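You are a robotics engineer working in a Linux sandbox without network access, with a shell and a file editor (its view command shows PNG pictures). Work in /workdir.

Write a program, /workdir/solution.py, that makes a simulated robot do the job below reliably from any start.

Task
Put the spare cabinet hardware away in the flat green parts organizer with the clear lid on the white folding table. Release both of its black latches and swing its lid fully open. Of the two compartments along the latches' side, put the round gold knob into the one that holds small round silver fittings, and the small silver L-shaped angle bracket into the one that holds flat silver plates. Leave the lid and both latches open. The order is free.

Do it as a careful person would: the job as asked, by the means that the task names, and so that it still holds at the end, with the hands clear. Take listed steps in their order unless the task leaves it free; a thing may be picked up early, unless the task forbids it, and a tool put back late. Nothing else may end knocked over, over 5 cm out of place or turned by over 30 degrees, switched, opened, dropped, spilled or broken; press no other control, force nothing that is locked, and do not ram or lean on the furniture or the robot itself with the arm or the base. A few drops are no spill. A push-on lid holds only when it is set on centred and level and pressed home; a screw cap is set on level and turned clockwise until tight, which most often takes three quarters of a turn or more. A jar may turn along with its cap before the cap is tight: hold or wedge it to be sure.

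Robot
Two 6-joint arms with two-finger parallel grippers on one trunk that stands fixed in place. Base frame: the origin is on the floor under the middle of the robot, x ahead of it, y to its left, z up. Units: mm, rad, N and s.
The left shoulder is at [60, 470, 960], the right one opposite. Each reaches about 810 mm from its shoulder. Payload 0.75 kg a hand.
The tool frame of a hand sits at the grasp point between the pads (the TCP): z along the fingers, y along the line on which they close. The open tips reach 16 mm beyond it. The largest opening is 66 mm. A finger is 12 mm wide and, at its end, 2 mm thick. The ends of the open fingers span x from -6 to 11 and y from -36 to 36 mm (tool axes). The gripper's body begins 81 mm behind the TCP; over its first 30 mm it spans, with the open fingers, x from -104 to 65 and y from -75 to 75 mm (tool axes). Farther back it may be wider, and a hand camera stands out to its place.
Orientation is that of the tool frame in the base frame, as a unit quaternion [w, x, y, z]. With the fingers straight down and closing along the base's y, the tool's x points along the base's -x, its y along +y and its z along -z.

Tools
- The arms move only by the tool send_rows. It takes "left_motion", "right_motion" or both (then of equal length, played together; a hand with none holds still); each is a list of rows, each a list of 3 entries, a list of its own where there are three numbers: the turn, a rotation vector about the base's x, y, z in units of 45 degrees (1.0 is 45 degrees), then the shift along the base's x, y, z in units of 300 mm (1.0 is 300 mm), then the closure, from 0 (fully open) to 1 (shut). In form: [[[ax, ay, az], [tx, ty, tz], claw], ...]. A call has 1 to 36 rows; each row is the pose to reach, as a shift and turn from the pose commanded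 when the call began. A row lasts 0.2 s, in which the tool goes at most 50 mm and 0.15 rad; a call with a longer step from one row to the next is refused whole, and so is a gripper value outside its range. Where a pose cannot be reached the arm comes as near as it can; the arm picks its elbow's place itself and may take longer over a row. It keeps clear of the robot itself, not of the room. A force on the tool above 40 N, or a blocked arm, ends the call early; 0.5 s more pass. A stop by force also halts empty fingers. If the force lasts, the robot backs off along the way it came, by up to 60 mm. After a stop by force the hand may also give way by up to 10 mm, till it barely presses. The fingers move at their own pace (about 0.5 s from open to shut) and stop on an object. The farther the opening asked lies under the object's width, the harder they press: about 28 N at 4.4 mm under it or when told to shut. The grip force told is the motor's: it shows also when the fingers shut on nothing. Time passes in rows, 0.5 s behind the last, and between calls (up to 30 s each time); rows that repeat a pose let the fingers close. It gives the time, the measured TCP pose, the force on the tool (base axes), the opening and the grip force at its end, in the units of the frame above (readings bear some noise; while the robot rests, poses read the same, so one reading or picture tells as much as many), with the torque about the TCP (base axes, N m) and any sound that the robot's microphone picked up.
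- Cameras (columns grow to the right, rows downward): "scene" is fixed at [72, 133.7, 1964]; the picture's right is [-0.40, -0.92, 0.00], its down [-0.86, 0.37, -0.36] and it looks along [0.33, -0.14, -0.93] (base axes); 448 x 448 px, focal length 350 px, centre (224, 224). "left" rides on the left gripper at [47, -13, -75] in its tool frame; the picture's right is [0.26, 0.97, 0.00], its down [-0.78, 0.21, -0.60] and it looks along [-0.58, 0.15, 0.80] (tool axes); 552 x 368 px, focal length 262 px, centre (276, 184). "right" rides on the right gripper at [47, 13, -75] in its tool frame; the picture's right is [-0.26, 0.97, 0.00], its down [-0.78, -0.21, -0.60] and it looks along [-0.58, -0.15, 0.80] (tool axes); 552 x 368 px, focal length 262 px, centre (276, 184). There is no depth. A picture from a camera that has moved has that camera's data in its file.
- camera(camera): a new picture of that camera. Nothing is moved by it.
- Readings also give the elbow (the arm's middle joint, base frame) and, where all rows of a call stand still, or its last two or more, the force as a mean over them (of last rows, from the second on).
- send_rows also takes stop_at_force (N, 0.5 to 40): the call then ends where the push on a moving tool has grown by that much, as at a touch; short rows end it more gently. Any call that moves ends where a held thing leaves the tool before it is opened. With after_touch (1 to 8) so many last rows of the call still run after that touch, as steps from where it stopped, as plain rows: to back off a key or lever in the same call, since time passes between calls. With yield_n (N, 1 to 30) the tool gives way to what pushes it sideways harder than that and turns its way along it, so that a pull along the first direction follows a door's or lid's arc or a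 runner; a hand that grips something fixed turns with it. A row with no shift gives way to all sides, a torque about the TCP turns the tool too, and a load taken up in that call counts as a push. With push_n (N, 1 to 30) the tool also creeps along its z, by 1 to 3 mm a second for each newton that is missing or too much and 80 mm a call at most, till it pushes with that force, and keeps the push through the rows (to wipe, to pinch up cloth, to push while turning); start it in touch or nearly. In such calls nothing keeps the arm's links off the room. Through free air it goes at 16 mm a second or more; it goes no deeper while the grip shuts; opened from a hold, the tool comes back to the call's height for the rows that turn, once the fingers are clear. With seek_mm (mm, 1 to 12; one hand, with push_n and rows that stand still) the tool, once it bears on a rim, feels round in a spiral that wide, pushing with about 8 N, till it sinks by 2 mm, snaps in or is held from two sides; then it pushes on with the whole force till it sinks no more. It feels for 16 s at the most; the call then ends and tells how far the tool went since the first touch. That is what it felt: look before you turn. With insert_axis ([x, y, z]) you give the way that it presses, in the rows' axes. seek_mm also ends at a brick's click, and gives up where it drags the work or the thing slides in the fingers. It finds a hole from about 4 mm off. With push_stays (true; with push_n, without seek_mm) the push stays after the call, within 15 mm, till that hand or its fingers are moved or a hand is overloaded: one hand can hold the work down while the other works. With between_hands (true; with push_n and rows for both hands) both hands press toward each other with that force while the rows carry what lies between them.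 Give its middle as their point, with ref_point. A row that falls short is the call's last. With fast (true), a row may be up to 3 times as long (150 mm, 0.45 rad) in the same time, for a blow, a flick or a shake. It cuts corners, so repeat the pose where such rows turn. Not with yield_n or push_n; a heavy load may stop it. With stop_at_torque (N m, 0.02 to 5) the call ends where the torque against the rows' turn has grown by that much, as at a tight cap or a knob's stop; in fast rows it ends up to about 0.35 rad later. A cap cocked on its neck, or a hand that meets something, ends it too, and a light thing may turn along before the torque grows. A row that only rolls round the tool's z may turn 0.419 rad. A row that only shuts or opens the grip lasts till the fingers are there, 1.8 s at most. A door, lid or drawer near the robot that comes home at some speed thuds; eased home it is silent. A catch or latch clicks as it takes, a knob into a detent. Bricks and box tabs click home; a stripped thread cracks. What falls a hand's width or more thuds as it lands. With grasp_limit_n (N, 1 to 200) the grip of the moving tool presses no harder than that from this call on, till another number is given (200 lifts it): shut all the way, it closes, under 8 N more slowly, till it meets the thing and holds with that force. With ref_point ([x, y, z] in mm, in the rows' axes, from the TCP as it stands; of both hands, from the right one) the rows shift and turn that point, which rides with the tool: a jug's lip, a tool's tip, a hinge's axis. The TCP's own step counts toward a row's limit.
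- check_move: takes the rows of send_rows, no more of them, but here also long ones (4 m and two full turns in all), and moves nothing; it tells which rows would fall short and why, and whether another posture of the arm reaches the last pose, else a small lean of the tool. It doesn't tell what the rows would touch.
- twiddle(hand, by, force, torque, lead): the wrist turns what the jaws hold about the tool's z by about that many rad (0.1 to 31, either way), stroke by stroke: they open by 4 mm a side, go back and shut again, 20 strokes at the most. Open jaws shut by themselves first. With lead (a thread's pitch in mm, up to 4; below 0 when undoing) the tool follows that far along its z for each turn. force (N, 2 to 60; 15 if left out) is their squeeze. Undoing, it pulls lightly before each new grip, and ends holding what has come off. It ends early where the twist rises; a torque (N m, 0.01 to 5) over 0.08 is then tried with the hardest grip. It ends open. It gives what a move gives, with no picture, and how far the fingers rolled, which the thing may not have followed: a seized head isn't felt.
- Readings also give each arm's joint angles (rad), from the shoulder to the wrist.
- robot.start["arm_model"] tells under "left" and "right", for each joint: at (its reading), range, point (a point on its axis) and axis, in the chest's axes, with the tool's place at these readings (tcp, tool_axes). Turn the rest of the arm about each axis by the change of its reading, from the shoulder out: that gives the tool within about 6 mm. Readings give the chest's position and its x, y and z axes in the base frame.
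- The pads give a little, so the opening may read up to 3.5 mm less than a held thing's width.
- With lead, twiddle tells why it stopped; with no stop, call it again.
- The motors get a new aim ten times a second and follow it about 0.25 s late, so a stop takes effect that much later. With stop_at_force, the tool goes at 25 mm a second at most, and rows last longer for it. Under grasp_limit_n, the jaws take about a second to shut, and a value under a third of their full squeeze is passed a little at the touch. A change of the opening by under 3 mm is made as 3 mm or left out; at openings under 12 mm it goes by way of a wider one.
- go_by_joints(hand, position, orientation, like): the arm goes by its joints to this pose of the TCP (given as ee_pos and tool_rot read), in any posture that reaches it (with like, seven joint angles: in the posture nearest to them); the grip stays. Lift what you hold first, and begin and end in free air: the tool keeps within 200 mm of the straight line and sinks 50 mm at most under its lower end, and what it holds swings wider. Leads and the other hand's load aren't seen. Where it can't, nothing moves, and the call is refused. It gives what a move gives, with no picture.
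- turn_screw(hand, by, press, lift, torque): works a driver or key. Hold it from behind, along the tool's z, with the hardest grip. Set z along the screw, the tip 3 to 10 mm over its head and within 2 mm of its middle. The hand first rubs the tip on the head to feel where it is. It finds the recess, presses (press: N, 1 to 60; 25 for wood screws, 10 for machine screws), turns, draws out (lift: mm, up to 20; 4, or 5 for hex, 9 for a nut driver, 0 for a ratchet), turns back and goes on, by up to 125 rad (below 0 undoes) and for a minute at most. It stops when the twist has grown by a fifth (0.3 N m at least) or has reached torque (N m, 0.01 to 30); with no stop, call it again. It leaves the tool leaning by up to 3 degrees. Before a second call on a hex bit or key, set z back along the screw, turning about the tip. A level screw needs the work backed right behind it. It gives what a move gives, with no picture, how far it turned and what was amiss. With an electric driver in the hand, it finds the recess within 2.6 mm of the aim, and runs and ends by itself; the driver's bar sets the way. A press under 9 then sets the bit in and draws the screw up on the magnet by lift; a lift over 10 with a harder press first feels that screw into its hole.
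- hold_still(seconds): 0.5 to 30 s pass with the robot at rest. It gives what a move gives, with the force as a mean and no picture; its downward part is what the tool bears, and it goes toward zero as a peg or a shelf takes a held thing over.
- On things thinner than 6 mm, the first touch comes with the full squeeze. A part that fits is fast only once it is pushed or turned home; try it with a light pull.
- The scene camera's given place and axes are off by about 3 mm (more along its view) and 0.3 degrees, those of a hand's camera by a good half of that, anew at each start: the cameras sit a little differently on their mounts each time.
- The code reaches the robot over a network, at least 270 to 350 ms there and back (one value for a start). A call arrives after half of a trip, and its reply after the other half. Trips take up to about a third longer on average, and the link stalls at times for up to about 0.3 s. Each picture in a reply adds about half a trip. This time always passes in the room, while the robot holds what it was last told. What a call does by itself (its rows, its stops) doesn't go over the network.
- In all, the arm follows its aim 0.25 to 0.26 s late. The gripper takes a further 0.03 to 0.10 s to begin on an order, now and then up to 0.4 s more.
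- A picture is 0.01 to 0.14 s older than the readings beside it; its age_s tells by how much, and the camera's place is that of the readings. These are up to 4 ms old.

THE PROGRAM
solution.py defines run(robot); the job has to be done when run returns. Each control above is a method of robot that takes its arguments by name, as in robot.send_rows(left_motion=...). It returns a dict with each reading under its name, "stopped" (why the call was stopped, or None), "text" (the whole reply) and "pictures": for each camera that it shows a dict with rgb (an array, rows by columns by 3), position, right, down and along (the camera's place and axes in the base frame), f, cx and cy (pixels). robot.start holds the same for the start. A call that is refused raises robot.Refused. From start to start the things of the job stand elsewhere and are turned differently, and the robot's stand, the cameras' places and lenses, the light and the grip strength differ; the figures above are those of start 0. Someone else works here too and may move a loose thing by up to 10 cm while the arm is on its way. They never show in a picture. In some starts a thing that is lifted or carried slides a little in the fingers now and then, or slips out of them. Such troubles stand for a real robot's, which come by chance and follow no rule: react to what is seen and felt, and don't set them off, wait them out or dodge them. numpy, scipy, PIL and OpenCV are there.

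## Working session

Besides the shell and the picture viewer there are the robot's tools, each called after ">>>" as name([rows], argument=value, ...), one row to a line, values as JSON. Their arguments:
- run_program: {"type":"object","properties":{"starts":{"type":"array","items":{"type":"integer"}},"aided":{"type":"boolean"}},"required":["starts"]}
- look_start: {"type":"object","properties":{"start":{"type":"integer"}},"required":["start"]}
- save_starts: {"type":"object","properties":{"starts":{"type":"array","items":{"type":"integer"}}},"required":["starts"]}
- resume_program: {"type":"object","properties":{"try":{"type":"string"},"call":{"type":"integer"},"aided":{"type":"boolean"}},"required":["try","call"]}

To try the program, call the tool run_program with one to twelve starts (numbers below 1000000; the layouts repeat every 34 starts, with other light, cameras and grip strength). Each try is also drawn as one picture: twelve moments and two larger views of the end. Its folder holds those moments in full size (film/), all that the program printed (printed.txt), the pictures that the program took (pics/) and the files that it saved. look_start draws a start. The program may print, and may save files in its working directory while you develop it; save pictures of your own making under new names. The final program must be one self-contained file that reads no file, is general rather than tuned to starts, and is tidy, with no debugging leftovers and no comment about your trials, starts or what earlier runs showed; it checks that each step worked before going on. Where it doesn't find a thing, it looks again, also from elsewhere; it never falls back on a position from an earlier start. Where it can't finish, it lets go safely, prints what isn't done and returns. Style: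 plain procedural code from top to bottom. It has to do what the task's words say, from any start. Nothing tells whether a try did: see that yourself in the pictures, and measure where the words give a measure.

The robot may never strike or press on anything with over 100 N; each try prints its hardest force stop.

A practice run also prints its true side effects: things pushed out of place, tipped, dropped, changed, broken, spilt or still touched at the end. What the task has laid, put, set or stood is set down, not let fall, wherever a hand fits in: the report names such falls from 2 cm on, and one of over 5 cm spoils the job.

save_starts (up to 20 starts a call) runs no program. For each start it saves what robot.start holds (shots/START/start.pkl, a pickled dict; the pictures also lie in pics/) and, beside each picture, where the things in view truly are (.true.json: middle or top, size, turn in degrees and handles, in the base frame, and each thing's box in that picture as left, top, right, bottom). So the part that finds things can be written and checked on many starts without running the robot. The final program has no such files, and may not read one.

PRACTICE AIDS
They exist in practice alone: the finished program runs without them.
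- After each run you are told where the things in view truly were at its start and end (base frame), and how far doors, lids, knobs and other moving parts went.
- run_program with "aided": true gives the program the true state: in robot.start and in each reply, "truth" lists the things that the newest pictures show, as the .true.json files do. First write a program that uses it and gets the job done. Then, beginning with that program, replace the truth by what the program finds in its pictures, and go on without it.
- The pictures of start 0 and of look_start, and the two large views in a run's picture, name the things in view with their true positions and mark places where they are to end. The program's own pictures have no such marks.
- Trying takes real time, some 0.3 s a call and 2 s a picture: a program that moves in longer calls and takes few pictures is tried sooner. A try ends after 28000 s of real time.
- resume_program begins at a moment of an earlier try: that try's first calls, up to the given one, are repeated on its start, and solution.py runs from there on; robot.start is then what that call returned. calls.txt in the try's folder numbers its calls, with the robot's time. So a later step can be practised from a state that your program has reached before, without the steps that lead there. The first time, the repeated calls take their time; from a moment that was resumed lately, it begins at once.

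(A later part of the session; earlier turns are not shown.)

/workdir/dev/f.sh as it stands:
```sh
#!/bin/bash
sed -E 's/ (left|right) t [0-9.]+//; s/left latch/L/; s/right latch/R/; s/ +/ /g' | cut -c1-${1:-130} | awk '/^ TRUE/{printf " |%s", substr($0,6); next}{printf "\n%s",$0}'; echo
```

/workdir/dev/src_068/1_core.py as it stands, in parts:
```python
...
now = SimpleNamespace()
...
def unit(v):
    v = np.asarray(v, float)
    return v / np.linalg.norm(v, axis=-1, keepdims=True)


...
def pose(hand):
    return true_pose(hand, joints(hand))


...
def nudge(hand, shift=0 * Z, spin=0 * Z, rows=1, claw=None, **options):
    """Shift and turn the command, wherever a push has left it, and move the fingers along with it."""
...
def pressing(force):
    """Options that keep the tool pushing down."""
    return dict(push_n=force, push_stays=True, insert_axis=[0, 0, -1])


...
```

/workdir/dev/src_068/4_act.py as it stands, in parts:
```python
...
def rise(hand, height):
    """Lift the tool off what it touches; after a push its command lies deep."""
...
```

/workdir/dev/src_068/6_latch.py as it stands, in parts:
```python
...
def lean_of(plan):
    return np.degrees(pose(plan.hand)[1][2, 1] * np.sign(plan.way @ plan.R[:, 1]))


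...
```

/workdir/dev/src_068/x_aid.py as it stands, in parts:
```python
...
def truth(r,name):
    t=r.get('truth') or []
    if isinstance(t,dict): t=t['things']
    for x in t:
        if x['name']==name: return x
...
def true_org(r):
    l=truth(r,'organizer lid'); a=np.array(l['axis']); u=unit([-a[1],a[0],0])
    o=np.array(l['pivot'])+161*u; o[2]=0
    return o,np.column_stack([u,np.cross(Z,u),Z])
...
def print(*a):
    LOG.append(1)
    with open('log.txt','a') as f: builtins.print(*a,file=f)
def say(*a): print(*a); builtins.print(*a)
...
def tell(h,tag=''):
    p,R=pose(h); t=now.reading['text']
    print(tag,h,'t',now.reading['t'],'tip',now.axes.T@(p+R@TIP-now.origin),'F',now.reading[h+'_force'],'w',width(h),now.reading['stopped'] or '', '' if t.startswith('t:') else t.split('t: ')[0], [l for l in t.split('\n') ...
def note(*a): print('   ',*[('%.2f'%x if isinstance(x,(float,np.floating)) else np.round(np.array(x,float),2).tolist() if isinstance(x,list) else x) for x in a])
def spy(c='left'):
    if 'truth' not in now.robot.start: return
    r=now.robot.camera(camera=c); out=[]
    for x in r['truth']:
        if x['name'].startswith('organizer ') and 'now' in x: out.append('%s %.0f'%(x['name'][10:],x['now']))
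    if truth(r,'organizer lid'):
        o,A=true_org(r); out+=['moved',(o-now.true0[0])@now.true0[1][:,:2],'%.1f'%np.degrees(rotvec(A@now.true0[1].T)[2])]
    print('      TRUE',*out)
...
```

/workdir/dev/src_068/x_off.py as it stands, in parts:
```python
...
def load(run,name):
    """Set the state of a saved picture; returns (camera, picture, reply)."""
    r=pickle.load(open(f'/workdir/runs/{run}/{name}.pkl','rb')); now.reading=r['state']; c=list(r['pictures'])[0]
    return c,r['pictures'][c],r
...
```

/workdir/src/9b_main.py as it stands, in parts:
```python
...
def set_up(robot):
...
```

View /workdir/dev/sheet0.png

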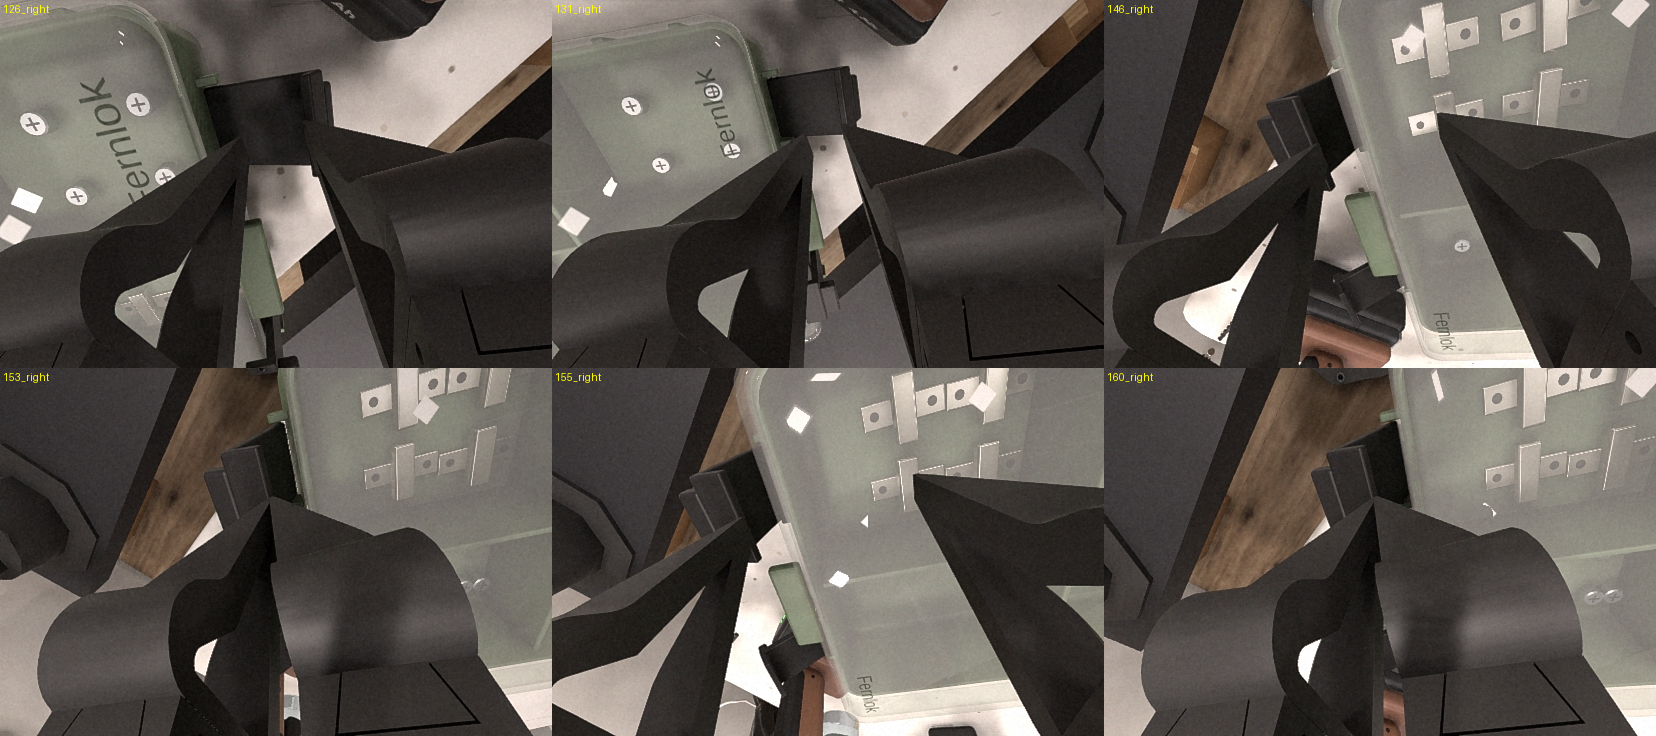

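```bash
cd /workdir; for r in 056_start2063 052_start1046 063_start2063; do echo == $r; grep -n "spread" runs/$r/log.txt; cat runs/$r/log.txt | dev/f.sh 170 | grep -B1 -A14 "spread" | grep -E "spread|open|shut|UNHOOK|lever|out |eased" | head -40; done; sed -n 1,60p src/9b_main.py
```

```text
== 056_start2063
11:    spread 1 right 2.51 7.00
27:    spread 1 right 1.78 7.00
36:    spread -1 right 4.96 7.00
123:    spread 1 right 4.04 7.00
126:    spread 1 right 4.80 7.00
129:    spread 1 right 7.57 8.60
132:    spread 1 right 6.50 7.00
135:    spread 1 right 8.19 8.60
138:    spread 1 right 10.72 16.52
141:    spread 1 right 4.86 7.00
144:    spread 1 right 12.84 16.52
147:    spread 1 right 8.57 8.60
150:    spread 1 right 14.30 7.00
153:    spread 1 right 8.30 8.60
156:    spread 1 right 10.34 8.60
212:    spread 1 right 4.35 7.00
215:    spread 1 right 4.53 7.00
247:    spread 1 right 4.32 7.00
250:    spread 1 right 6.03 8.60
 spread 1 right 2.51 7.00
open 6.4 tip [132.5 64.4 978.1] F [7.9, 5.4, 22.0] w 24.8 
open 5.7 tip [137.6 63.8 978.5] F [10.2, 8.4, 21.4] w 37.0 
open 5.0 tip [143.5 64.1 978.9] F [13.5, 10.7, 20.6] w 48.4  | L 0 R 27 lid -0 moved [-3.2 -1.7] 0.0
eased tip [148.9 65.6 979.3] F [-0.8, -3.6, -1.0] w 47.8 
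eased tip [152.3 67.2 983.1] F [-5.4, -6.6, -6.8] w 47.8 
shut 7.0 tip [170. 64.1 988. ] F [10.4, 12.0, 1.2] w 0.0  | L 0 R 27 lid -0 moved [-2.2 -1.8] 0.0
 spread 1 right 1.78 7.00
 spread -1 right 4.96 7.00
open 6.1 tip [128.9 -65.7 979.7] F [9.9, 10.2, 22.5] w 23.3 
open 5.5 tip [135.8 -66.9 979.4] F [9.9, 14.8, 23.5] w 38.4 
open 3.9 tip [138.8 -66.4 979.3] F [10.0, 17.2, 22.3] w 45.6  | L 22 R 59 lid -0 moved [-9.7 -4.4] 0.6
eased tip [140.5 -64.7 979.3] F [-1.1, -8.6, -2.0] w 44.9 
eased tip [142.3 -64. 984.2] F [-1.3, -9.7, -6.3] w 45.8 
shut 7.1 tip [166.7 -66.9 981.3] F [11.1, 17.4, 3.0] w 0.0  | L 27 R 59 lid -0 moved [ 2.2 -5.7] 0.6
 spread 1 right 4.04 7.00
 spread 1 right 4.80 7.00
 spread 1 right 7.57 8.60
 spread 1 right 6.50 7.00
 spread 1 right 8.19 8.60
 spread 1 right 10.72 16.52
 spread 1 right 4.86 7.00
 spread 1 right 12.84 16.52
 spread 1 right 8.57 8.60
 spread 1 right 14.30 7.00
 spread 1 right 8.30 8.60
 spread 1 right 10.34 8.60
Setback: a latch doesn't open.
 for side in (1,-1): open_latch(side)
 File "solution.py", line 1165, in open_latch
 raise Trouble("a latch doesn't open")
<run_path>.Trouble: a latch doesn't open
 spread 1 right 4.35 7.00
 spread 1 right 4.53 7.00
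 for side in (1,-1): open_latch(side)
 spread 1 right 4.32 7.00
 spread 1 right 6.03 8.60
 for side in (1,-1): open_latch(side)
== 052_start1046
78:    spread 1 right 9.89 21.14
136:    spread 1 right 9.88 21.14
143:    spread -1 right 5.02 7.00
156:    spread -1 right 1.76 7.00
 spread 1 right 9.89 21.14
open 6.6 tip [129.6 70.7 976.3] F [4.6, 13.1, 27.0] w 26.6 
open 5.7 tip [134.5 71.3 976.1] F [10.2, 17.3, 21.8] w 36.9 
open 3.6 tip [138.3 70.4 975.1] F [10.1, 17.4, 20.7] w 44.2  | L 0 R 26 lid -0 moved [-73.4 12.1] -55.1
shut 6.8 tip [165.5 71.5 975. ] F [11.4, 16.4, 11.3] w 0.0 
 spread 1 right 9.88 21.14
 spread -1 right 5.02 7.00
open 6.3 tip [131.2 -66.8 976.3] F [9.8, 18.9, 27.9] w 22.6 
open 5.9 tip [136.8 -66.9 976.1] F [9.0, 19.9, 25.1] w 37.7 
open 5.1 tip [142.7 -67.2 976.5] F [9.8, 23.5, 23.9] w 49.0  | L 28 R 53 lid -0 moved [-81.7 17.3] -56.2
shut 8.3 tip [168.3 -70.1 974.3] F [7.0, 19.2, 5.7] w 0.0 
 spread -1 right 1.76 7.00
== 063_start2063


# ---------------------------------------------------------------- the job

def seen_floor(view, side):
    """Points just over a front compartment's floor that a picture shows past the walls."""
    points = at(*grid(np.arange(20, 131, 2.0), side * np.arange(16, 99, 2.0), [FLOOR + 8]))
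    rim = (on_level(view, project(view, points), RIM) - at(74.5, 57 * side, RIM)) @ now.axes
    return points[in_sight(view, points) & np.all(np.abs(rim[:, :2]) < [71, 54], -1)]


def tell_compartments(view):
    """The plates cover much more of their compartment's floor with silver than the round fittings do."""
    silver = {}
    for side in (-1, 1):
        shine = sample(view.light - 3 * view.green, project(view, seen_floor(view, side)))
        silver[side] = np.percentile(shine, 78) - np.percentile(shine, 45) if len(shine) > 300 else 0
    knob, bracket = now.things
    bracket.side = max(silver, key=silver.get)
    knob.side = -bracket.side
    note('silver', silver[-1], silver[1])


def put_away(thing):
    """Carry a thing to its compartment; where no hand can, look at it closely, and then make it easier to get at."""
    for attempt in range(7):
        thing.cornered = attempt > 2
        carried = carry(thing, lambda: compartment(thing))
        if in_compartment(thing):
            now.things = [other for other in now.things if other is not thing]
            return
        if carried:
            continue
        if attempt == 0:
            peer(thing, thing.spot[:3], 230, [40, 130])
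        elif thing.spot[2] == FLOOR:
            draw_out(thing)
        elif attempt % 2:
            clear_away(thing, {})
        else:
            back_off(thing)
    raise Trouble(f"no hand can bring the {thing.name} to its compartment")


def out_of_place(margin):
    shift, yaw = offset_to(*(now.home or (now.origin, now.axes)))
    return bool(norm(shift) > 50 - margin or abs(yaw) > 30 - 0.7 * margin)


def set_back():
    """Slide the organizer back if it has got too far from its home; each new try counts less on turning it."""
    def costs():
        yield from standing_costs()
        shift, yaw = offset_to(*now.home)
        yield 10 * max(norm(shift) - 34, 0) + 10 * max(abs(yaw) - 20, 0)

    for per_degree in (1.4, 4, 8):
        if now.home is not None:
            track(6)
            note('home', offset_to(*now.home)[0] @ now.axes, offset_to(*now.home)[1])
```

```bash
cd /workdir; cat > dev/e33.py <<'E'

MODE='A'
SRC='070_start4088'
def run(robot):
    class W:
        start=pickle.load(open('/workdir/runs/%s/start.pkl'%SRC,'rb'))
        def __getattr__(s,k): return getattr(robot,k)
        def camera(s,**k): now.last_pic=robot.camera(**k); return now.last_pic
    try:
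        set_up(W()); now.true0=true_org(W.start); now.last_pic=W.start
        now.reading=robot.start; hand='right'
        r=robot.camera(camera=hand); now.origin,now.axes=true_org(r); now.true0=true_org(r)
        now.claw[hand]=1-48/66
        R=pose(hand)[1]; way=unit(R[:,1]*[1,1,0]); way*=np.sign(way@now.axes[:,0])
        plan=SimpleNamespace(hand=hand,R=R,way=way); axis=np.cross(way,Z)
        tell(hand,'start %.1f'%lean_of(plan)); spy(hand)
        if MODE=='A':
            for opening in (56,64):
                nudge(hand,5*way,-0.06*axis,3,1-opening/66,**pressing(13)); tell(hand,'wider %.1f'%lean_of(plan)); spy(hand)
        if MODE=='B':
            for opening in (38,28,18):
                nudge(hand,-7*way,0*axis,3,1-opening/66,**pressing(16)); tell(hand,'back %.1f'%lean_of(plan)); spy(hand)
        level=pose(hand)[0][2]
        for _ in range(5):
            if pose(hand)[0][2] < level + 3:
                nudge(hand, 9 * Z); tell(hand, 'eased')
        spy(hand)
        rise(hand,25); tell(hand,'up'); spy(hand)
        rise(hand,35); tell(hand,'up'); spy(hand)
    except Exception:
        import traceback; say(traceback.format_exc())
E
./mk e33; grep -n "def set_up" -A22 src/9b_main.py
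```

```text
135:def set_up(robot):
136-    now.robot, now.reading = robot, robot.start
137-    now.offset, now.bias = ({hand: np.zeros(size) for hand in HANDS} for size in (3, 6))
138-    now.adrift, now.calibrated, now.loaded = (dict.fromkeys(HANDS, value) for value in (False, False, None))
139-    now.aim, now.claw = {hand: joints(hand) for hand in HANDS}, dict.fromkeys(HANDS, 0.0)
140-    now.latch, now.lid, now.things, now.table_views = {-1: 0.0, 1: 0.0}, 0.0, loose_things(), {}
141-    now.origin, now.axes, now.home, now.firmness = 0 * Z, np.eye(3), None, 1.0
142-    now.edge, now.driver, now.cup = 150.0, None, None
143-    now.random = np.random.default_rng(0)
144-    now.beside = view_of("left", robot.start["pictures"]["left"])
145-
146-
147-def run(robot):
148-    set_up(robot)
149-    dev_start(robot)
150-    for step in [do_job] * 4 + [set_back] * 2:
151-        try:
152-            step()
153-            break
154-        except Exception as trouble:
155-            say(f"Setback: {trouble}.")
156-            dev_trace()
157-            for hand in HANDS:
```

>>> resume_program(try="070_start4088", call=122, aided=true)

```text
start 4088: the program ran to its end; ended at 269 s after 15 calls; force stops 0; side effects: organizer was pushed out of place; organizer left latch is still touched; picture: runs/071_start4088/film.png
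truly, at the start (base frame, mm): organizer left latch middle [402.0, -182.0, 957.0], turned to 0.0 degrees (shut 0.0, open 60.0); organizer right latch middle [529.0, -206.0, 957.0], turned to 0.0 degrees (shut 0.0, open 60.0); organizer lid middle [494.0, -39.0, 970.0], turned to -0.0 degrees (shut 0.0, open 105.0); brass cabinet knob middle [385.0, 214.0, 893.0], turned -7.0 degrees; organizer's front right compartment top [537.0, -122.0, 884.0], turned -9.0 degrees; angle bracket middle [331.0, 214.0, 900.0], turned -58.0 degrees; organizer's front left compartment top [425.0, -101.0, 884.0], turned -9.0 degrees; green parts cup middle [370.0, 460.0, 935.0], turned -90.0 degrees; impact driver middle [430.0, -300.0, 1018.0], turned 10.0 degrees; cam fitting middle [355.0, 475.0, 890.0], turned -95.0 degrees; cam fitting middle [354.0, 446.0, 890.0], turned -88.0 degrees; twist drill bit middle [350.0, -470.0, 884.0], turned -90.0 degrees; cam fitting middle [385.0, 475.0, 890.0], turned -93.0 degrees; cam fitting middle [386.0, 444.0, 890.0], turned -93.0 degrees; impact driver chuck middle [509.0, -286.0, 1071.0], turned to 0.0 degrees (shut 0.0, open 360.0); carpenter pencil middle [367.0, 380.0, 883.0], turned 0.0 degrees
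truly, at the end (base frame, mm): organizer left latch middle [294.0, -135.0, 1021.0], turned to 35.1 degrees (shut 0.0, open 60.0); organizer right latch middle [386.0, -227.0, 1012.0], turned to 60.0 degrees (shut 0.0, open 60.0); organizer lid middle [458.0, -42.0, 1002.0], turned to -0.0 degrees (shut 0.0, open 105.0); brass cabinet knob middle [343.0, 121.0, 893.0], turned -37.0 degrees; organizer's front right compartment top [442.0, -148.0, 933.0], turned -38.0 degrees; angle bracket middle [331.0, 214.0, 900.0], turned -58.0 degrees; organizer's front left compartment top [355.0, -74.0, 934.0], turned -38.0 degrees; hinge mounting plate middle [316.0, -82.0, 946.0], turned -41.0 degrees; hinge mounting plate middle [354.0, -113.0, 946.0], turned -38.0 degrees; cam fitting middle [407.0, -155.0, 946.0], turned -36.0 degrees; hinge mounting plate middle [356.0, -35.0, 933.0], turned -36.0 degrees; hinge mounting plate middle [393.0, -67.0, 932.0], turned -42.0 degrees; cam fitting middle [443.0, -186.0, 945.0], turned -42.0 degrees; parts organizer middle [448.0, -52.0, 950.0], turned -40.0 degrees; cam fitting middle [483.0, -140.0, 932.0], turned -40.0 degrees; impact driver middle [430.0, -300.0, 1018.0], turned 10.0 degrees
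truly, parts that move: organizer left latch turns from 0 (shut) to 60 (open) degrees: 0 at the start, 0 to 41.9 on the way, 35.1 at the end; organizer right latch turns from 0 (shut) to 60 (open) degrees: 0 at the start, 0 to 60 on the way, 60 at the end; organizer lid turns from 0 (shut) to 105 (open) degrees: -0 at the start, -0 to -0 on the way, -0 at the end; impact driver chuck turns from 0 (shut) to 360 (open) degrees: 0 at the start, 0 to 0 on the way, 0 at the end; blue drill direction switch slides from 0 (shut) to 7 (open) mm: 0 at the start, 0 to 0 on the way, 0 at the end
```

```bash
cd /workdir; cat runs/071_start4088/log.txt | dev/f.sh 170; ls runs/071_start4088/pics | grep png | tr '\n' ' '; cat > dev/sh2.py <<'E'
import sys
from PIL import Image, ImageDraw
d=sys.argv[1]+'/pics/'; names=sys.argv[2:]
S=Image.new('RGB',(552*3,368*((len(names)+2)//3)))
for i,n in enumerate(names):
    im=Image.open(d+n+'.png').convert('RGB').crop((138,40,414,224)).resize((552,368),Image.LANCZOS).point(lambda v:int(255*(v/255)**0.6)); ImageDraw.Draw(im).text((3,3),n,fill=(255,255,0)); S.paste(im,(552*(i%3),368*(i//3)))
S.save('/workdir/dev/sheet0.png')
E
```

```text
start 5.2 tip [139.8 -57. 975.3] F [17.1, 21.7, 24.1] w 45.8  | L 22 R 60 lid -0 moved [0. 0.] 0.0
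wider 2.2 tip [145.3 -56.9 973.4] F [15.9, 19.8, 24.1] w 55.7  | L 33 R 60 lid -0 moved [0. 0.] 0.0
wider -0.9 tip [149.2 -57.2 971.6] F [16.4, 20.9, 22.8] w 63.4  | L 42 R 60 lid -0 moved [0. 0.] 0.0
eased tip [152.3 -56.9 971.9] F [-1.8, -3.0, 3.9] w 61.9 
eased tip [156.1 -55.6 974.8] F [-10.5, -13.1, -7.7] w 60.0  | L 38 R 60 lid -0 moved [8.6 0.5] 0.0
up tip [160.4 -55.3 999.7] F [1.1, 1.6, 2.3] w 63.8  | L 28 R 60 lid -0 moved [29. 6.5] -2.4
up tip [ 162.3 -53.3 1041.8] F [-2.7, -3.7, -2.2] w 63.8  | L 35 R 60 lid -0 moved [33. 5.5] -1.6
148_right.png 150_right.png 152_right.png 154_right.png 157_right.png 160_right.png 163_right.png 
```

```bash
cd /workdir; python dev/sh2.py runs/071_start4088 150_right 152_right 154_right 157_right 160_right 163_right; sed -i "s/^MODE='A'/MODE='B'/" dev/e33.py; ./mk e33
```

```text
(no output)
```

View /workdir/dev/sheet0.png

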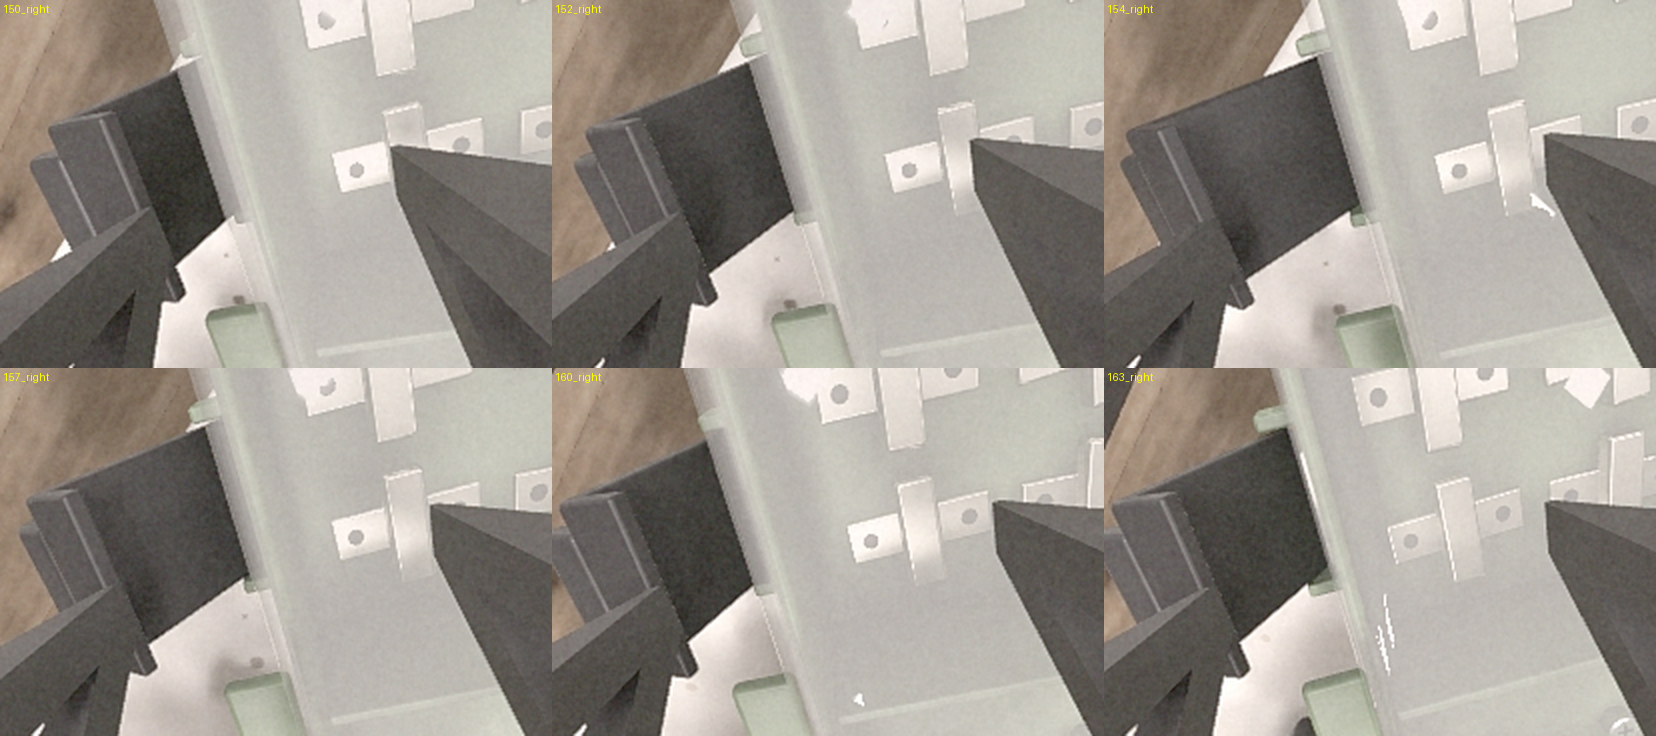

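>>> resume_program(try="070_start4088", call=122, aided=true)

```text
start 4088: the program ran to its end; ended at 274 s after 20 calls; force stops 0; side effects: organizer was pushed out of place; organizer left latch is still touched; picture: runs/072_start4088/film.png
truly, at the start (base frame, mm): organizer left latch middle [402.0, -182.0, 957.0], turned to 0.0 degrees (shut 0.0, open 60.0); organizer right latch middle [529.0, -206.0, 957.0], turned to 0.0 degrees (shut 0.0, open 60.0); organizer lid middle [494.0, -39.0, 970.0], turned to -0.0 degrees (shut 0.0, open 105.0); brass cabinet knob middle [385.0, 214.0, 893.0], turned -7.0 degrees; organizer's front right compartment top [537.0, -122.0, 884.0], turned -9.0 degrees; angle bracket middle [331.0, 214.0, 900.0], turned -58.0 degrees; organizer's front left compartment top [425.0, -101.0, 884.0], turned -9.0 degrees; green parts cup middle [370.0, 460.0, 935.0], turned -90.0 degrees; impact driver middle [430.0, -300.0, 1018.0], turned 10.0 degrees; cam fitting middle [355.0, 475.0, 890.0], turned -95.0 degrees; cam fitting middle [354.0, 446.0, 890.0], turned -88.0 degrees; twist drill bit middle [350.0, -470.0, 884.0], turned -90.0 degrees; cam fitting middle [385.0, 475.0, 890.0], turned -93.0 degrees; cam fitting middle [386.0, 444.0, 890.0], turned -93.0 degrees; impact driver chuck middle [509.0, -286.0, 1071.0], turned to 0.0 degrees (shut 0.0, open 360.0); carpenter pencil middle [367.0, 380.0, 883.0], turned 0.0 degrees
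truly, at the end (base frame, mm): organizer left latch middle [328.0, -94.0, 1035.0], turned to 31.3 degrees (shut 0.0, open 60.0); organizer right latch middle [419.0, -188.0, 1026.0], turned to 60.0 degrees (shut 0.0, open 60.0); organizer lid middle [490.0, -4.0, 1008.0], turned to -0.0 degrees (shut 0.0, open 105.0); brass cabinet knob middle [343.0, 121.0, 893.0], turned -37.0 degrees; angle bracket middle [331.0, 214.0, 900.0], turned -58.0 degrees; hinge mounting plate middle [386.0, -75.0, 956.0], turned -39.0 degrees; hinge mounting plate middle [349.0, -41.0, 955.0], turned -41.0 degrees; cam fitting middle [442.0, -117.0, 956.0], turned -36.0 degrees; hinge mounting plate middle [425.0, -30.0, 940.0], turned -42.0 degrees; hinge mounting plate middle [389.0, 4.0, 939.0], turned -37.0 degrees; cam fitting middle [483.0, -146.0, 954.0], turned -41.0 degrees; parts organizer middle [480.0, -16.0, 956.0], turned -40.0 degrees; cam fitting middle [519.0, -101.0, 939.0], turned -40.0 degrees; impact driver middle [430.0, -300.0, 1018.0], turned 10.0 degrees; impact driver trigger middle [463.0, -294.0, 1025.0], slid to -0.0 (shut 0.0, open 8.0); impact driver chuck middle [509.0, -286.0, 1071.0], turned to 0.0 degrees (shut 0.0, open 360.0)
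truly, parts that move: organizer left latch turns from 0 (shut) to 60 (open) degrees: 0 at the start, 0 to 32.1 on the way, 31.3 at the end; organizer right latch turns from 0 (shut) to 60 (open) degrees: 0 at the start, 0 to 60 on the way, 60 at the end; organizer lid turns from 0 (shut) to 105 (open) degrees: -0 at the start, -0 to -0 on the way, -0 at the end; impact driver chuck turns from 0 (shut) to 360 (open) degrees: 0 at the start, 0 to 0 on the way, 0 at the end; impact driver trigger slides from 0 (shut) to 8 (open) mm: -0 at the start, -0 to -0 on the way, -0 at the end
```

```bash
cd /workdir; cat runs/072_start4088/log.txt | dev/f.sh 170; P=$(ls runs/072_start4088/pics | grep png | sed 's/.png//' | tail -7 | head -6| tr '\n' ' '); echo $P; python dev/sh2.py runs/072_start4088 $P
```

```text
start 5.2 tip [139.8 -57. 975.3] F [17.1, 21.7, 24.1] w 45.8  | L 22 R 60 lid -0 moved [0. 0.] 0.0
back 6.0 tip [142.4 -56.8 975.5] F [-14.0, -17.4, 12.6] w 38.9  | L 20 R 60 lid -0 moved [0.9 2. ] 0.0
back 6.6 tip [139.3 -56.5 976.5] F [-14.8, -18.9, 17.9] w 29.0  | L 16 R 60 lid -0 moved [-1.4 3.4] -1.6
back 6.8 tip [133. -56.5 975.8] F [-21.8, -27.2, 18.1] w 19.9  | L 13 R 60 lid -0 moved [-8.2 9.1] -3.7
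eased tip [132.2 -56.7 976.1] F [-16.9, -23.5, 13.1] w 19.4 
eased tip [132. -56.6 975.9] F [-15.9, -22.1, 6.8] w 19.2 
eased tip [132.9 -57. 975.7] F [-18.2, -22.3, -1.0] w 19.0 
eased tip [131.8 -56. 975.8] F [-18.4, -23.8, -12.0] w 18.2 
eased tip [131.3 -55.5 983.8] F [-18.6, -25.1, -13.5] w 18.0  | L 18 R 60 lid -0 moved [-14. 10.3] -2.4
up tip [ 130.2 -54.2 1016.5] F [4.2, 6.8, 4.1] w 18.2  | L 24 R 60 lid -0 moved [-17.7 8.6] -2.4
up tip [ 129.2 -54.2 1057.1] F [5.2, 8.1, 5.6] w 18.2  | L 32 R 60 lid -0 moved [-14.3 8.4] -1.6
150_right 152_right 154_right 156_right 163_right 166_right
```

View /workdir/dev/sheet0.png

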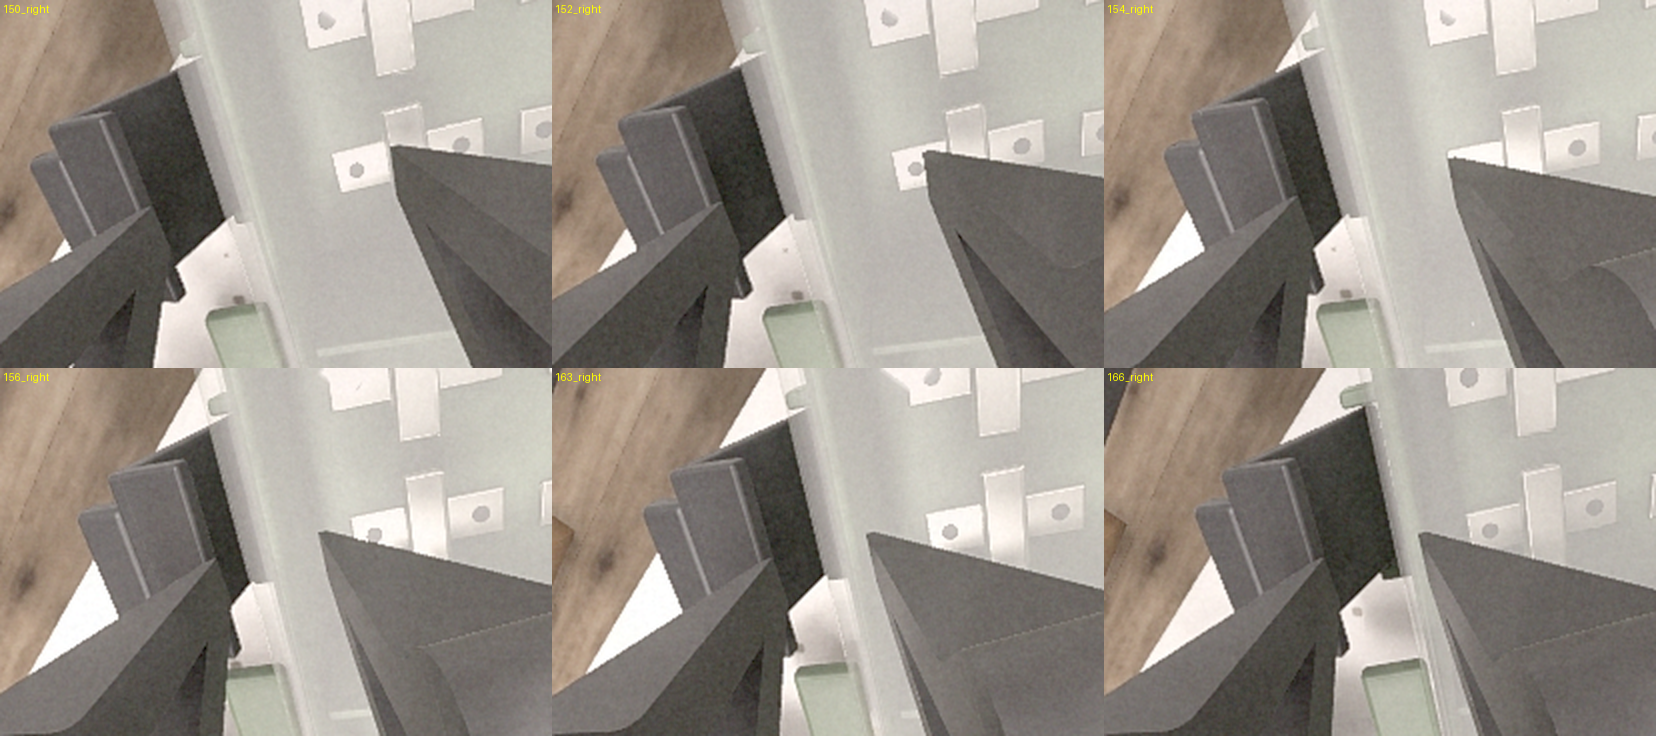

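```bash
cd /workdir; python - <<'E'
s=open('dev/e33.py').read()
s=s.replace("MODE='B'\n","MODE='C'\n",1)
s=s.replace("        level=pose","""        if MODE=='C':
            for k in range(4):
                nudge(hand,np.cross(0.12*axis,23*way+15*Z),0.12*axis,3,**pressing(13)); tell(hand,'lever %.1f'%lean_of(plan)); note(now.reading[hand+'_torque']); spy(hand)
        level=pose""",1)
open('dev/e33.py','w').write(s)
E
./mk e33
```

```text
(no output)
```

>>> resume_program(try="070_start4088", call=122, aided=true)

```text
start 4088: the program ran to its end; ended at 278 s after 24 calls; force stops 1, the hardest at 40 N; side effects: organizer was pushed out of place; organizer lid is still touched; organizer left latch is still touched; picture: runs/073_start4088/film.png
truly, at the start (base frame, mm): organizer left latch middle [402.0, -182.0, 957.0], turned to 0.0 degrees (shut 0.0, open 60.0); organizer right latch middle [529.0, -206.0, 957.0], turned to 0.0 degrees (shut 0.0, open 60.0); organizer lid middle [494.0, -39.0, 970.0], turned to -0.0 degrees (shut 0.0, open 105.0); brass cabinet knob middle [385.0, 214.0, 893.0], turned -7.0 degrees; organizer's front right compartment top [537.0, -122.0, 884.0], turned -9.0 degrees; angle bracket middle [331.0, 214.0, 900.0], turned -58.0 degrees; organizer's front left compartment top [425.0, -101.0, 884.0], turned -9.0 degrees; green parts cup middle [370.0, 460.0, 935.0], turned -90.0 degrees; impact driver middle [430.0, -300.0, 1018.0], turned 10.0 degrees; cam fitting middle [355.0, 475.0, 890.0], turned -95.0 degrees; cam fitting middle [354.0, 446.0, 890.0], turned -88.0 degrees; twist drill bit middle [350.0, -470.0, 884.0], turned -90.0 degrees; cam fitting middle [385.0, 475.0, 890.0],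 turned -93.0 degrees; cam fitting middle [386.0, 444.0, 890.0], turned -93.0 degrees; impact driver chuck middle [509.0, -286.0, 1071.0], turned to 0.0 degrees (shut 0.0, open 360.0); carpenter pencil middle [367.0, 380.0, 883.0], turned 0.0 degrees
truly, at the end (base frame, mm): organizer left latch middle [326.0, -99.0, 1001.0], turned to 20.9 degrees (shut 0.0, open 60.0); organizer right latch middle [416.0, -194.0, 989.0], turned to 60.0 degrees (shut 0.0, open 60.0); organizer lid middle [484.0, -7.0, 992.0], turned to -0.0 degrees (shut 0.0, open 105.0); brass cabinet knob middle [343.0, 121.0, 893.0], turned -37.0 degrees; organizer's front right compartment top [474.0, -110.0, 917.0], turned -37.0 degrees; angle bracket middle [331.0, 214.0, 900.0], turned -58.0 degrees; hinge mounting plate middle [346.0, -48.0, 927.0], turned -40.0 degrees; hinge mounting plate middle [385.0, -78.0, 927.0], turned -37.0 degrees; hinge mounting plate middle [386.0, 1.0, 918.0], turned -35.0 degrees; hinge mounting plate middle [424.0, -30.0, 918.0], turned -40.0 degrees; cam fitting middle [440.0, -119.0, 927.0], turned -35.0 degrees; parts organizer middle [477.0, -15.0, 938.0], turned -39.0 degrees; cam fitting middle [477.0, -149.0, 927.0], turned -41.0 degrees; cam fitting middle [515.0, -102.0, 918.0], turned -39.0 degrees; door damper middle [458.0, 58.0, 907.0], turned -36.0 degrees; fluted dowel middle [534.0, -2.0, 904.0], turned -35.0 degrees
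truly, parts that move: organizer left latch turns from 0 (shut) to 60 (open) degrees: 0 at the start, 0 to 22.2 on the way, 20.9 at the end; organizer right latch turns from 0 (shut) to 60 (open) degrees: 0 at the start, 0 to 60 on the way, 60 at the end; organizer lid turns from 0 (shut) to 105 (open) degrees: -0 at the start, -0 to -0 on the way, -0 at the end; impact driver chuck turns from 0 (shut) to 360 (open) degrees: 0 at the start, 0 to 0 on the way, 0 at the end
```

```bash
cd /workdir; R=$(ls -d runs/* | tail -1); echo $R; cat $R/log.txt | dev/f.sh 170
```

```text
runs/073_start4088

start 5.2 tip [139.8 -57. 975.3] F [17.1, 21.7, 24.1] w 45.8  | L 22 R 60 lid -0 moved [0. 0.] 0.0
lever 8.4 tip [137.3 -55.3 985.1] F [-14.3, -18.8, 4.5] w 42.5 
 [4.99, -4.59, 0.02] | L 18 R 60 lid -0 moved [-0.8 0.6] 0.4
lever 10.9 tip [131.9 -54.7 997.1] F [-22.6, -28.6, 9.6] w 40.6 
 [6.79, -6.67, 0.07] | L 16 R 60 lid -0 moved [-3. 0.1] 0.4
lever 10.7 tip [ 127. -54.7 1000.5] F [17.0, 21.8, 12.1] w 44.6 stopped in row 3 (right hand): the force on the tool passed its limit at 40 N (the readings are from after
 [1.25, -1.22, -0.02] | L 16 R 60 lid -0 moved [-7. 3.] 0.8
lever 12.9 tip [ 123.9 -54.4 1009.6] F [-13.7, -19.4, -3.0] w 42.7 
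 [3.56, -3.57, 0.05] | L 19 R 60 lid -0 moved [-10.6 2.7] 0.8
eased tip [ 124.1 -54.4 1009.2] F [-14.4, -18.5, -3.0] w 42.5 
eased tip [ 123.4 -53.3 1012.4] F [-12.2, -17.6, -5.3] w 43.2 
eased tip [ 126.2 -53. 1017.7] F [-14.5, -20.0, -8.4] w 43.7  | L 20 R 60 lid -0 moved [-7.2 2.9] 1.3
up tip [ 123.2 -53.6 1022.2] F [-20.1, -25.5, -15.1] w 47.5  | L 22 R 60 lid -0 moved [-8.3 3.6] 0.4
up tip [ 118.5 -53.1 1017.5] F [3.7, 7.7, 6.1] w 47.5  | L 21 R 60 lid -0 moved [-13.6 5.7] 0.0
```

```bash
cd /workdir; python - <<'E'
s=open('dev/e33.py').read()
s=s.replace("MODE='C'\n","MODE='D'\n",1)
s=s.replace("        spy(hand)\n        rise(hand,25)","""        def zz():
            r=robot.camera(camera=hand); l=truth(r,'organizer left latch') or truth(r,'organizer right latch'); print('      TRUE z',l['pivot'][2] if l else None)
        if MODE in 'DE':
            rise(hand,8); tell(hand,'hang'); spy(hand); zz()
            ax=way if MODE=='D' else Z
            for a in (0.2,0.2,-0.4,-0.2,-0.2,0.4):
                nudge(hand,np.cross(a*ax,-23*way+15*Z),a*ax,4); tell(hand,'rock %.1f'%a); spy(hand); zz()
        spy(hand)\n        rise(hand,25)""",1)
open('dev/e33.py','w').write(s)
E
./mk e33
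```

```text
(no output)
```

>>> resume_program(try="070_start4088", call=122, aided=true)

```text
start 4088: the program ran to its end; ended at 284 s after 33 calls; force stops 0; side effects: organizer was pushed out of place; organizer left latch is still touched; picture: runs/074_start4088/film.png
truly, at the start (base frame, mm): organizer left latch middle [402.0, -182.0, 957.0], turned to 0.0 degrees (shut 0.0, open 60.0); organizer right latch middle [529.0, -206.0, 957.0], turned to 0.0 degrees (shut 0.0, open 60.0); organizer lid middle [494.0, -39.0, 970.0], turned to -0.0 degrees (shut 0.0, open 105.0); brass cabinet knob middle [385.0, 214.0, 893.0], turned -7.0 degrees; organizer's front right compartment top [537.0, -122.0, 884.0], turned -9.0 degrees; angle bracket middle [331.0, 214.0, 900.0], turned -58.0 degrees; organizer's front left compartment top [425.0, -101.0, 884.0], turned -9.0 degrees; green parts cup middle [370.0, 460.0, 935.0], turned -90.0 degrees; impact driver middle [430.0, -300.0, 1018.0], turned 10.0 degrees; cam fitting middle [355.0, 475.0, 890.0], turned -95.0 degrees; cam fitting middle [354.0, 446.0, 890.0], turned -88.0 degrees; twist drill bit middle [350.0, -470.0, 884.0], turned -90.0 degrees; cam fitting middle [385.0, 475.0, 890.0], turned -93.0 degrees; cam fitting middle [386.0, 444.0, 890.0], turned -93.0 degrees; impact driver chuck middle [509.0, -286.0, 1071.0], turned to 0.0 degrees (shut 0.0, open 360.0); carpenter pencil middle [367.0, 380.0, 883.0], turned 0.0 degrees
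truly, at the end (base frame, mm): organizer left latch middle [306.0, -117.0, 1046.0], turned to 34.8 degrees (shut 0.0, open 60.0); organizer right latch middle [397.0, -211.0, 1045.0], turned to 60.0 degrees (shut 0.0, open 60.0); organizer lid middle [470.0, -28.0, 1017.0], turned to -0.0 degrees (shut 0.0, open 105.0); brass cabinet knob middle [343.0, 121.0, 893.0], turned -37.0 degrees; organizer's front right compartment top [453.0, -140.0, 958.0], turned -39.0 degrees; angle bracket middle [331.0, 214.0, 900.0], turned -58.0 degrees; organizer's front left compartment top [366.0, -65.0, 953.0], turned -39.0 degrees; hinge mounting plate middle [352.0, -88.0, 966.0], turned -42.0 degrees; hinge mounting plate middle [320.0, -63.0, 965.0], turned -40.0 degrees; hinge mounting plate middle [391.0, -43.0, 948.0], turned -40.0 degrees; hinge mounting plate middle [358.0, -19.0, 948.0], turned -41.0 degrees; parts organizer middle [460.0, -43.0, 966.0], turned -41.0 degrees; impact driver middle [430.0, -300.0, 1018.0], turned 10.0 degrees; impact driver direction switch middle [441.0, -302.0, 1039.0], slid to 0.0 (shut 0.0, open 7.0); impact driver trigger middle [463.0, -294.0, 1025.0], slid to -0.0 (shut 0.0, open 8.0); impact driver chuck middle [509.0, -286.0, 1071.0], turned to 0.0 degrees (shut 0.0, open 360.0)
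truly, parts that move: organizer left latch turns from 0 (shut) to 60 (open) degrees: 0 at the start, 0 to 34.9 on the way, 34.8 at the end; organizer right latch turns from 0 (shut) to 60 (open) degrees: 0 at the start, 0 to 60 on the way, 60 at the end; organizer lid turns from 0 (shut) to 105 (open) degrees: -0 at the start, -0 to -0 on the way, -0 at the end; impact driver chuck turns from 0 (shut) to 360 (open) degrees: 0 at the start, 0 to 0 on the way, 0 at the end; impact driver direction switch slides from 0 (shut) to 7 (open) mm: 0 at the start, 0 to 0 on the way, 0 at the end; impact driver trigger slides from 0 (shut) to 8 (open) mm: -0 at the start, -0 to -0 on the way, -0 at the end
```

```bash
cd /workdir; R=$(ls -d runs/* | tail -1); echo $R; cat $R/log.txt | dev/f.sh 170
```

```text
runs/074_start4088

start 5.2 tip [139.8 -57. 975.3] F [17.1, 21.7, 24.1] w 45.8  | L 22 R 60 lid -0 moved [0. 0.] 0.0
eased tip [142. -56.5 975.5] F [-8.3, -10.9, -3.5] w 44.6 
eased tip [144.4 -56.2 981.1] F [-10.2, -12.9, -5.5] w 45.1 
hang tip [146.9 -55.5 991.1] F [2.9, 4.9, 2.9] w 46.3  | L 22 R 60 lid -0 moved [8.7 1.9] 0.0 | z 941.0
rock 0.2 tip [146.7 -62.1 994.1] F [-12.9, -17.1, -10.0] w 47.3  | L 21 R 60 lid -0 moved [ 8.1 -4. ] 2.2 | z 944.0
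rock 0.2 tip [146.1 -63.9 999.5] F [-11.5, -19.9, -6.3] w 46.6  | L 20 R 60 lid -0 moved [ 8.6 -3.5] 0.8 | z 948.0
rock -0.4 tip [143.6 -52.2 988.6] F [10.6, 15.8, 5.3] w 47.0  | L 21 R 60 lid -0 moved [ 9.8 12.8] -2.4 | z 939.0
rock -0.2 tip [ 142.7 -42.8 1000.3] F [12.3, 11.5, 13.6] w 44.4  | L 18 R 60 lid -0 moved [ 9.4 21.1] -4.0 | z 952.0
rock -0.2 tip [ 144.8 -33.3 1013. ] F [17.2, 7.7, 26.4] w 47.3  | L 21 R 60 lid -0 moved [10.2 28.2] -4.0 | z 966.0
rock 0.4 tip [148.4 -58. 989.6] F [-7.5, -11.1, -6.3] w 47.3  | L 21 R 60 lid -0 moved [12.5 6.9] -1.6 | z 941.0 | L 21 R 60 lid -0 moved [12.5 6.9] -1.6
up tip [ 149. -58. 1023.4] F [1.2, 2.6, 2.2] w 48.0  | L 27 R 60 lid -0 moved [15.1 9.4] -2.4
up tip [ 147.5 -58.6 1065.2] F [-5.6, -9.0, -5.4] w 48.0  | L 35 R 60 lid -0 moved [18.8 12. ] -1.6
```

```bash
cd /workdir; sed -i "s/^MODE='D'/MODE='E'/" dev/e33.py; ./mk e33; grep -n "^MODE" solution.py
```

```text
2356:MODE='E'
```

>>> resume_program(try="070_start4088", call=122, aided=true)

```text
start 4088: the program ran to its end; ended at 285 s after 33 calls; force stops 0; side effects: organizer was pushed out of place; organizer left latch is still touched; picture: runs/075_start4088/film.png
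truly, at the start (base frame, mm): organizer left latch middle [402.0, -182.0, 957.0], turned to 0.0 degrees (shut 0.0, open 60.0); organizer right latch middle [529.0, -206.0, 957.0], turned to 0.0 degrees (shut 0.0, open 60.0); organizer lid middle [494.0, -39.0, 970.0], turned to -0.0 degrees (shut 0.0, open 105.0); brass cabinet knob middle [385.0, 214.0, 893.0], turned -7.0 degrees; organizer's front right compartment top [537.0, -122.0, 884.0], turned -9.0 degrees; angle bracket middle [331.0, 214.0, 900.0], turned -58.0 degrees; organizer's front left compartment top [425.0, -101.0, 884.0], turned -9.0 degrees; green parts cup middle [370.0, 460.0, 935.0], turned -90.0 degrees; impact driver middle [430.0, -300.0, 1018.0], turned 10.0 degrees; cam fitting middle [355.0, 475.0, 890.0], turned -95.0 degrees; cam fitting middle [354.0, 446.0, 890.0], turned -88.0 degrees; twist drill bit middle [350.0, -470.0, 884.0], turned -90.0 degrees; cam fitting middle [385.0, 475.0, 890.0], turned -93.0 degrees; cam fitting middle [386.0, 444.0, 890.0], turned -93.0 degrees; impact driver chuck middle [509.0, -286.0, 1071.0], turned to 0.0 degrees (shut 0.0, open 360.0); carpenter pencil middle [367.0, 380.0, 883.0], turned 0.0 degrees
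truly, at the end (base frame, mm): organizer left latch middle [308.0, -119.0, 1047.0], turned to 35.6 degrees (shut 0.0, open 60.0); organizer right latch middle [401.0, -211.0, 1040.0], turned to 60.0 degrees (shut 0.0, open 60.0); organizer lid middle [469.0, -26.0, 1013.0], turned to -0.0 degrees (shut 0.0, open 105.0); brass cabinet knob middle [320.0, 124.0, 893.0], turned -36.0 degrees; organizer's front right compartment top [452.0, -137.0, 953.0], turned -38.0 degrees; angle bracket middle [331.0, 214.0, 900.0], turned -58.0 degrees; organizer's front left compartment top [364.0, -65.0, 953.0], turned -38.0 degrees; hinge mounting plate middle [343.0, -49.0, 959.0], turned -39.0 degrees; hinge mounting plate middle [382.0, -81.0, 959.0], turned -39.0 degrees; hinge mounting plate middle [413.0, -42.0, 943.0], turned -39.0 degrees; hinge mounting plate middle [374.0, -11.0, 943.0], turned -40.0 degrees; parts organizer middle [458.0, -41.0, 962.0], turned -40.0 degrees; cam fitting middle [508.0, -115.0, 943.0], turned -34.0 degrees; impact driver middle [430.0, -300.0, 1018.0], turned 10.0 degrees; cam fitting middle [515.0, -103.0, 939.0], turned -38.0 degrees; impact driver direction switch middle [441.0, -302.0, 1039.0], slid to 0.0 (shut 0.0, open 7.0)
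truly, parts that move: organizer left latch turns from 0 (shut) to 60 (open) degrees: 0 at the start, 0 to 35.6 on the way, 35.6 at the end; organizer right latch turns from 0 (shut) to 60 (open) degrees: 0 at the start, 0 to 60 on the way, 60 at the end; organizer lid turns from 0 (shut) to 105 (open) degrees: -0 at the start, -0 to -0 on the way, -0 at the end; impact driver chuck turns from 0 (shut) to 360 (open) degrees: 0 at the start, 0 to 0 on the way, 0 at the end; impact driver direction switch slides from 0 (shut) to 7 (open) mm: 0 at the start, 0 to 0 on the way, 0 at the end
```

```bash
cd /workdir; R=$(ls -d runs/* | tail -1); echo $R; cat $R/log.txt | dev/f.sh 170
```

```text
runs/075_start4088

start 5.2 tip [139.8 -57. 975.3] F [17.1, 21.7, 24.1] w 45.8  | L 22 R 60 lid -0 moved [0. 0.] 0.0
eased tip [142. -56.5 975.5] F [-8.3, -10.9, -3.5] w 44.6 
eased tip [144.4 -56.2 981.1] F [-10.2, -12.9, -5.5] w 45.1 
hang tip [146.9 -55.5 991.1] F [2.9, 4.9, 2.9] w 46.3  | L 22 R 60 lid -0 moved [8.7 1.9] 0.0 | z 941.0
rock 0.2 tip [149. -52.4 991.5] F [-15.6, -21.9, -12.6] w 48.0  | L 22 R 60 lid -0 moved [ 4.3 -14.5] 8.3 | z 942.0
rock 0.2 tip [149.5 -58.6 991. ] F [-6.0, -9.2, -5.4] w 48.0  | L 22 R 60 lid -0 moved [ -0.9 -52.5] 20.3 | z 941.0
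rock -0.4 tip [146. -58.4 990.1] F [5.4, 10.8, 2.2] w 47.3  | L 21 R 60 lid -0 moved [ 7.4 -3.6] 2.1 | z 941.0
rock -0.2 tip [142.6 -52.2 986.6] F [15.0, 21.4, 7.6] w 46.3  | L 20 R 60 lid -0 moved [18.4 28.8] -10.5 | z 938.0
rock -0.2 tip [141.5 -49.2 988.6] F [15.9, 21.8, 8.0] w 46.3  | L 20 R 60 lid -0 moved [36.1 53.5] -20.9 | z 940.0
rock 0.4 tip [148.1 -52.4 991.6] F [-12.5, -17.5, -8.2] w 48.0  | L 22 R 60 lid -0 moved [13.8 10.9] -2.4 | z 942.0 | L 22 R 60 lid -0 moved [13.7 9.5] -2.4
up tip [ 149. -53.7 1021.5] F [4.3, 7.7, 4.3] w 48.0  | L 27 R 60 lid -0 moved [14. 8.] -1.2
up tip [ 147.3 -54.1 1065.7] F [-3.8, -4.0, -2.5] w 48.0  | L 36 R 60 lid -0 moved [18.7 6.4] -0.8
```

```bash
cd /workdir; python - <<'E'
s=open('dev/e33.py').read()
s=s.replace("MODE='E'\n","MODE='F'\n",1)
s=s.replace("if MODE=='A':","if MODE in 'AF':")
s=s.replace("        level=pose","""        if MODE=='F':
            nudge(hand,30*way,0*axis,8,1,**pressing(13)); tell(hand,'shut %.1f'%lean_of(plan)); spy(hand)
            nudge(hand,12*way,0*axis,6,1,**pressing(15)); tell(hand,'on %.1f'%lean_of(plan)); spy(hand)
            for k in range(3):
                nudge(hand,np.cross(0.17*axis,15*Z),0.17*axis,4,**pressing(13)); tell(hand,'lean %.1f'%lean_of(plan)); spy(hand)
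        level=pose""",1)
open('dev/e33.py','w').write(s)
E
./mk e33
```

```text
(no output)
```

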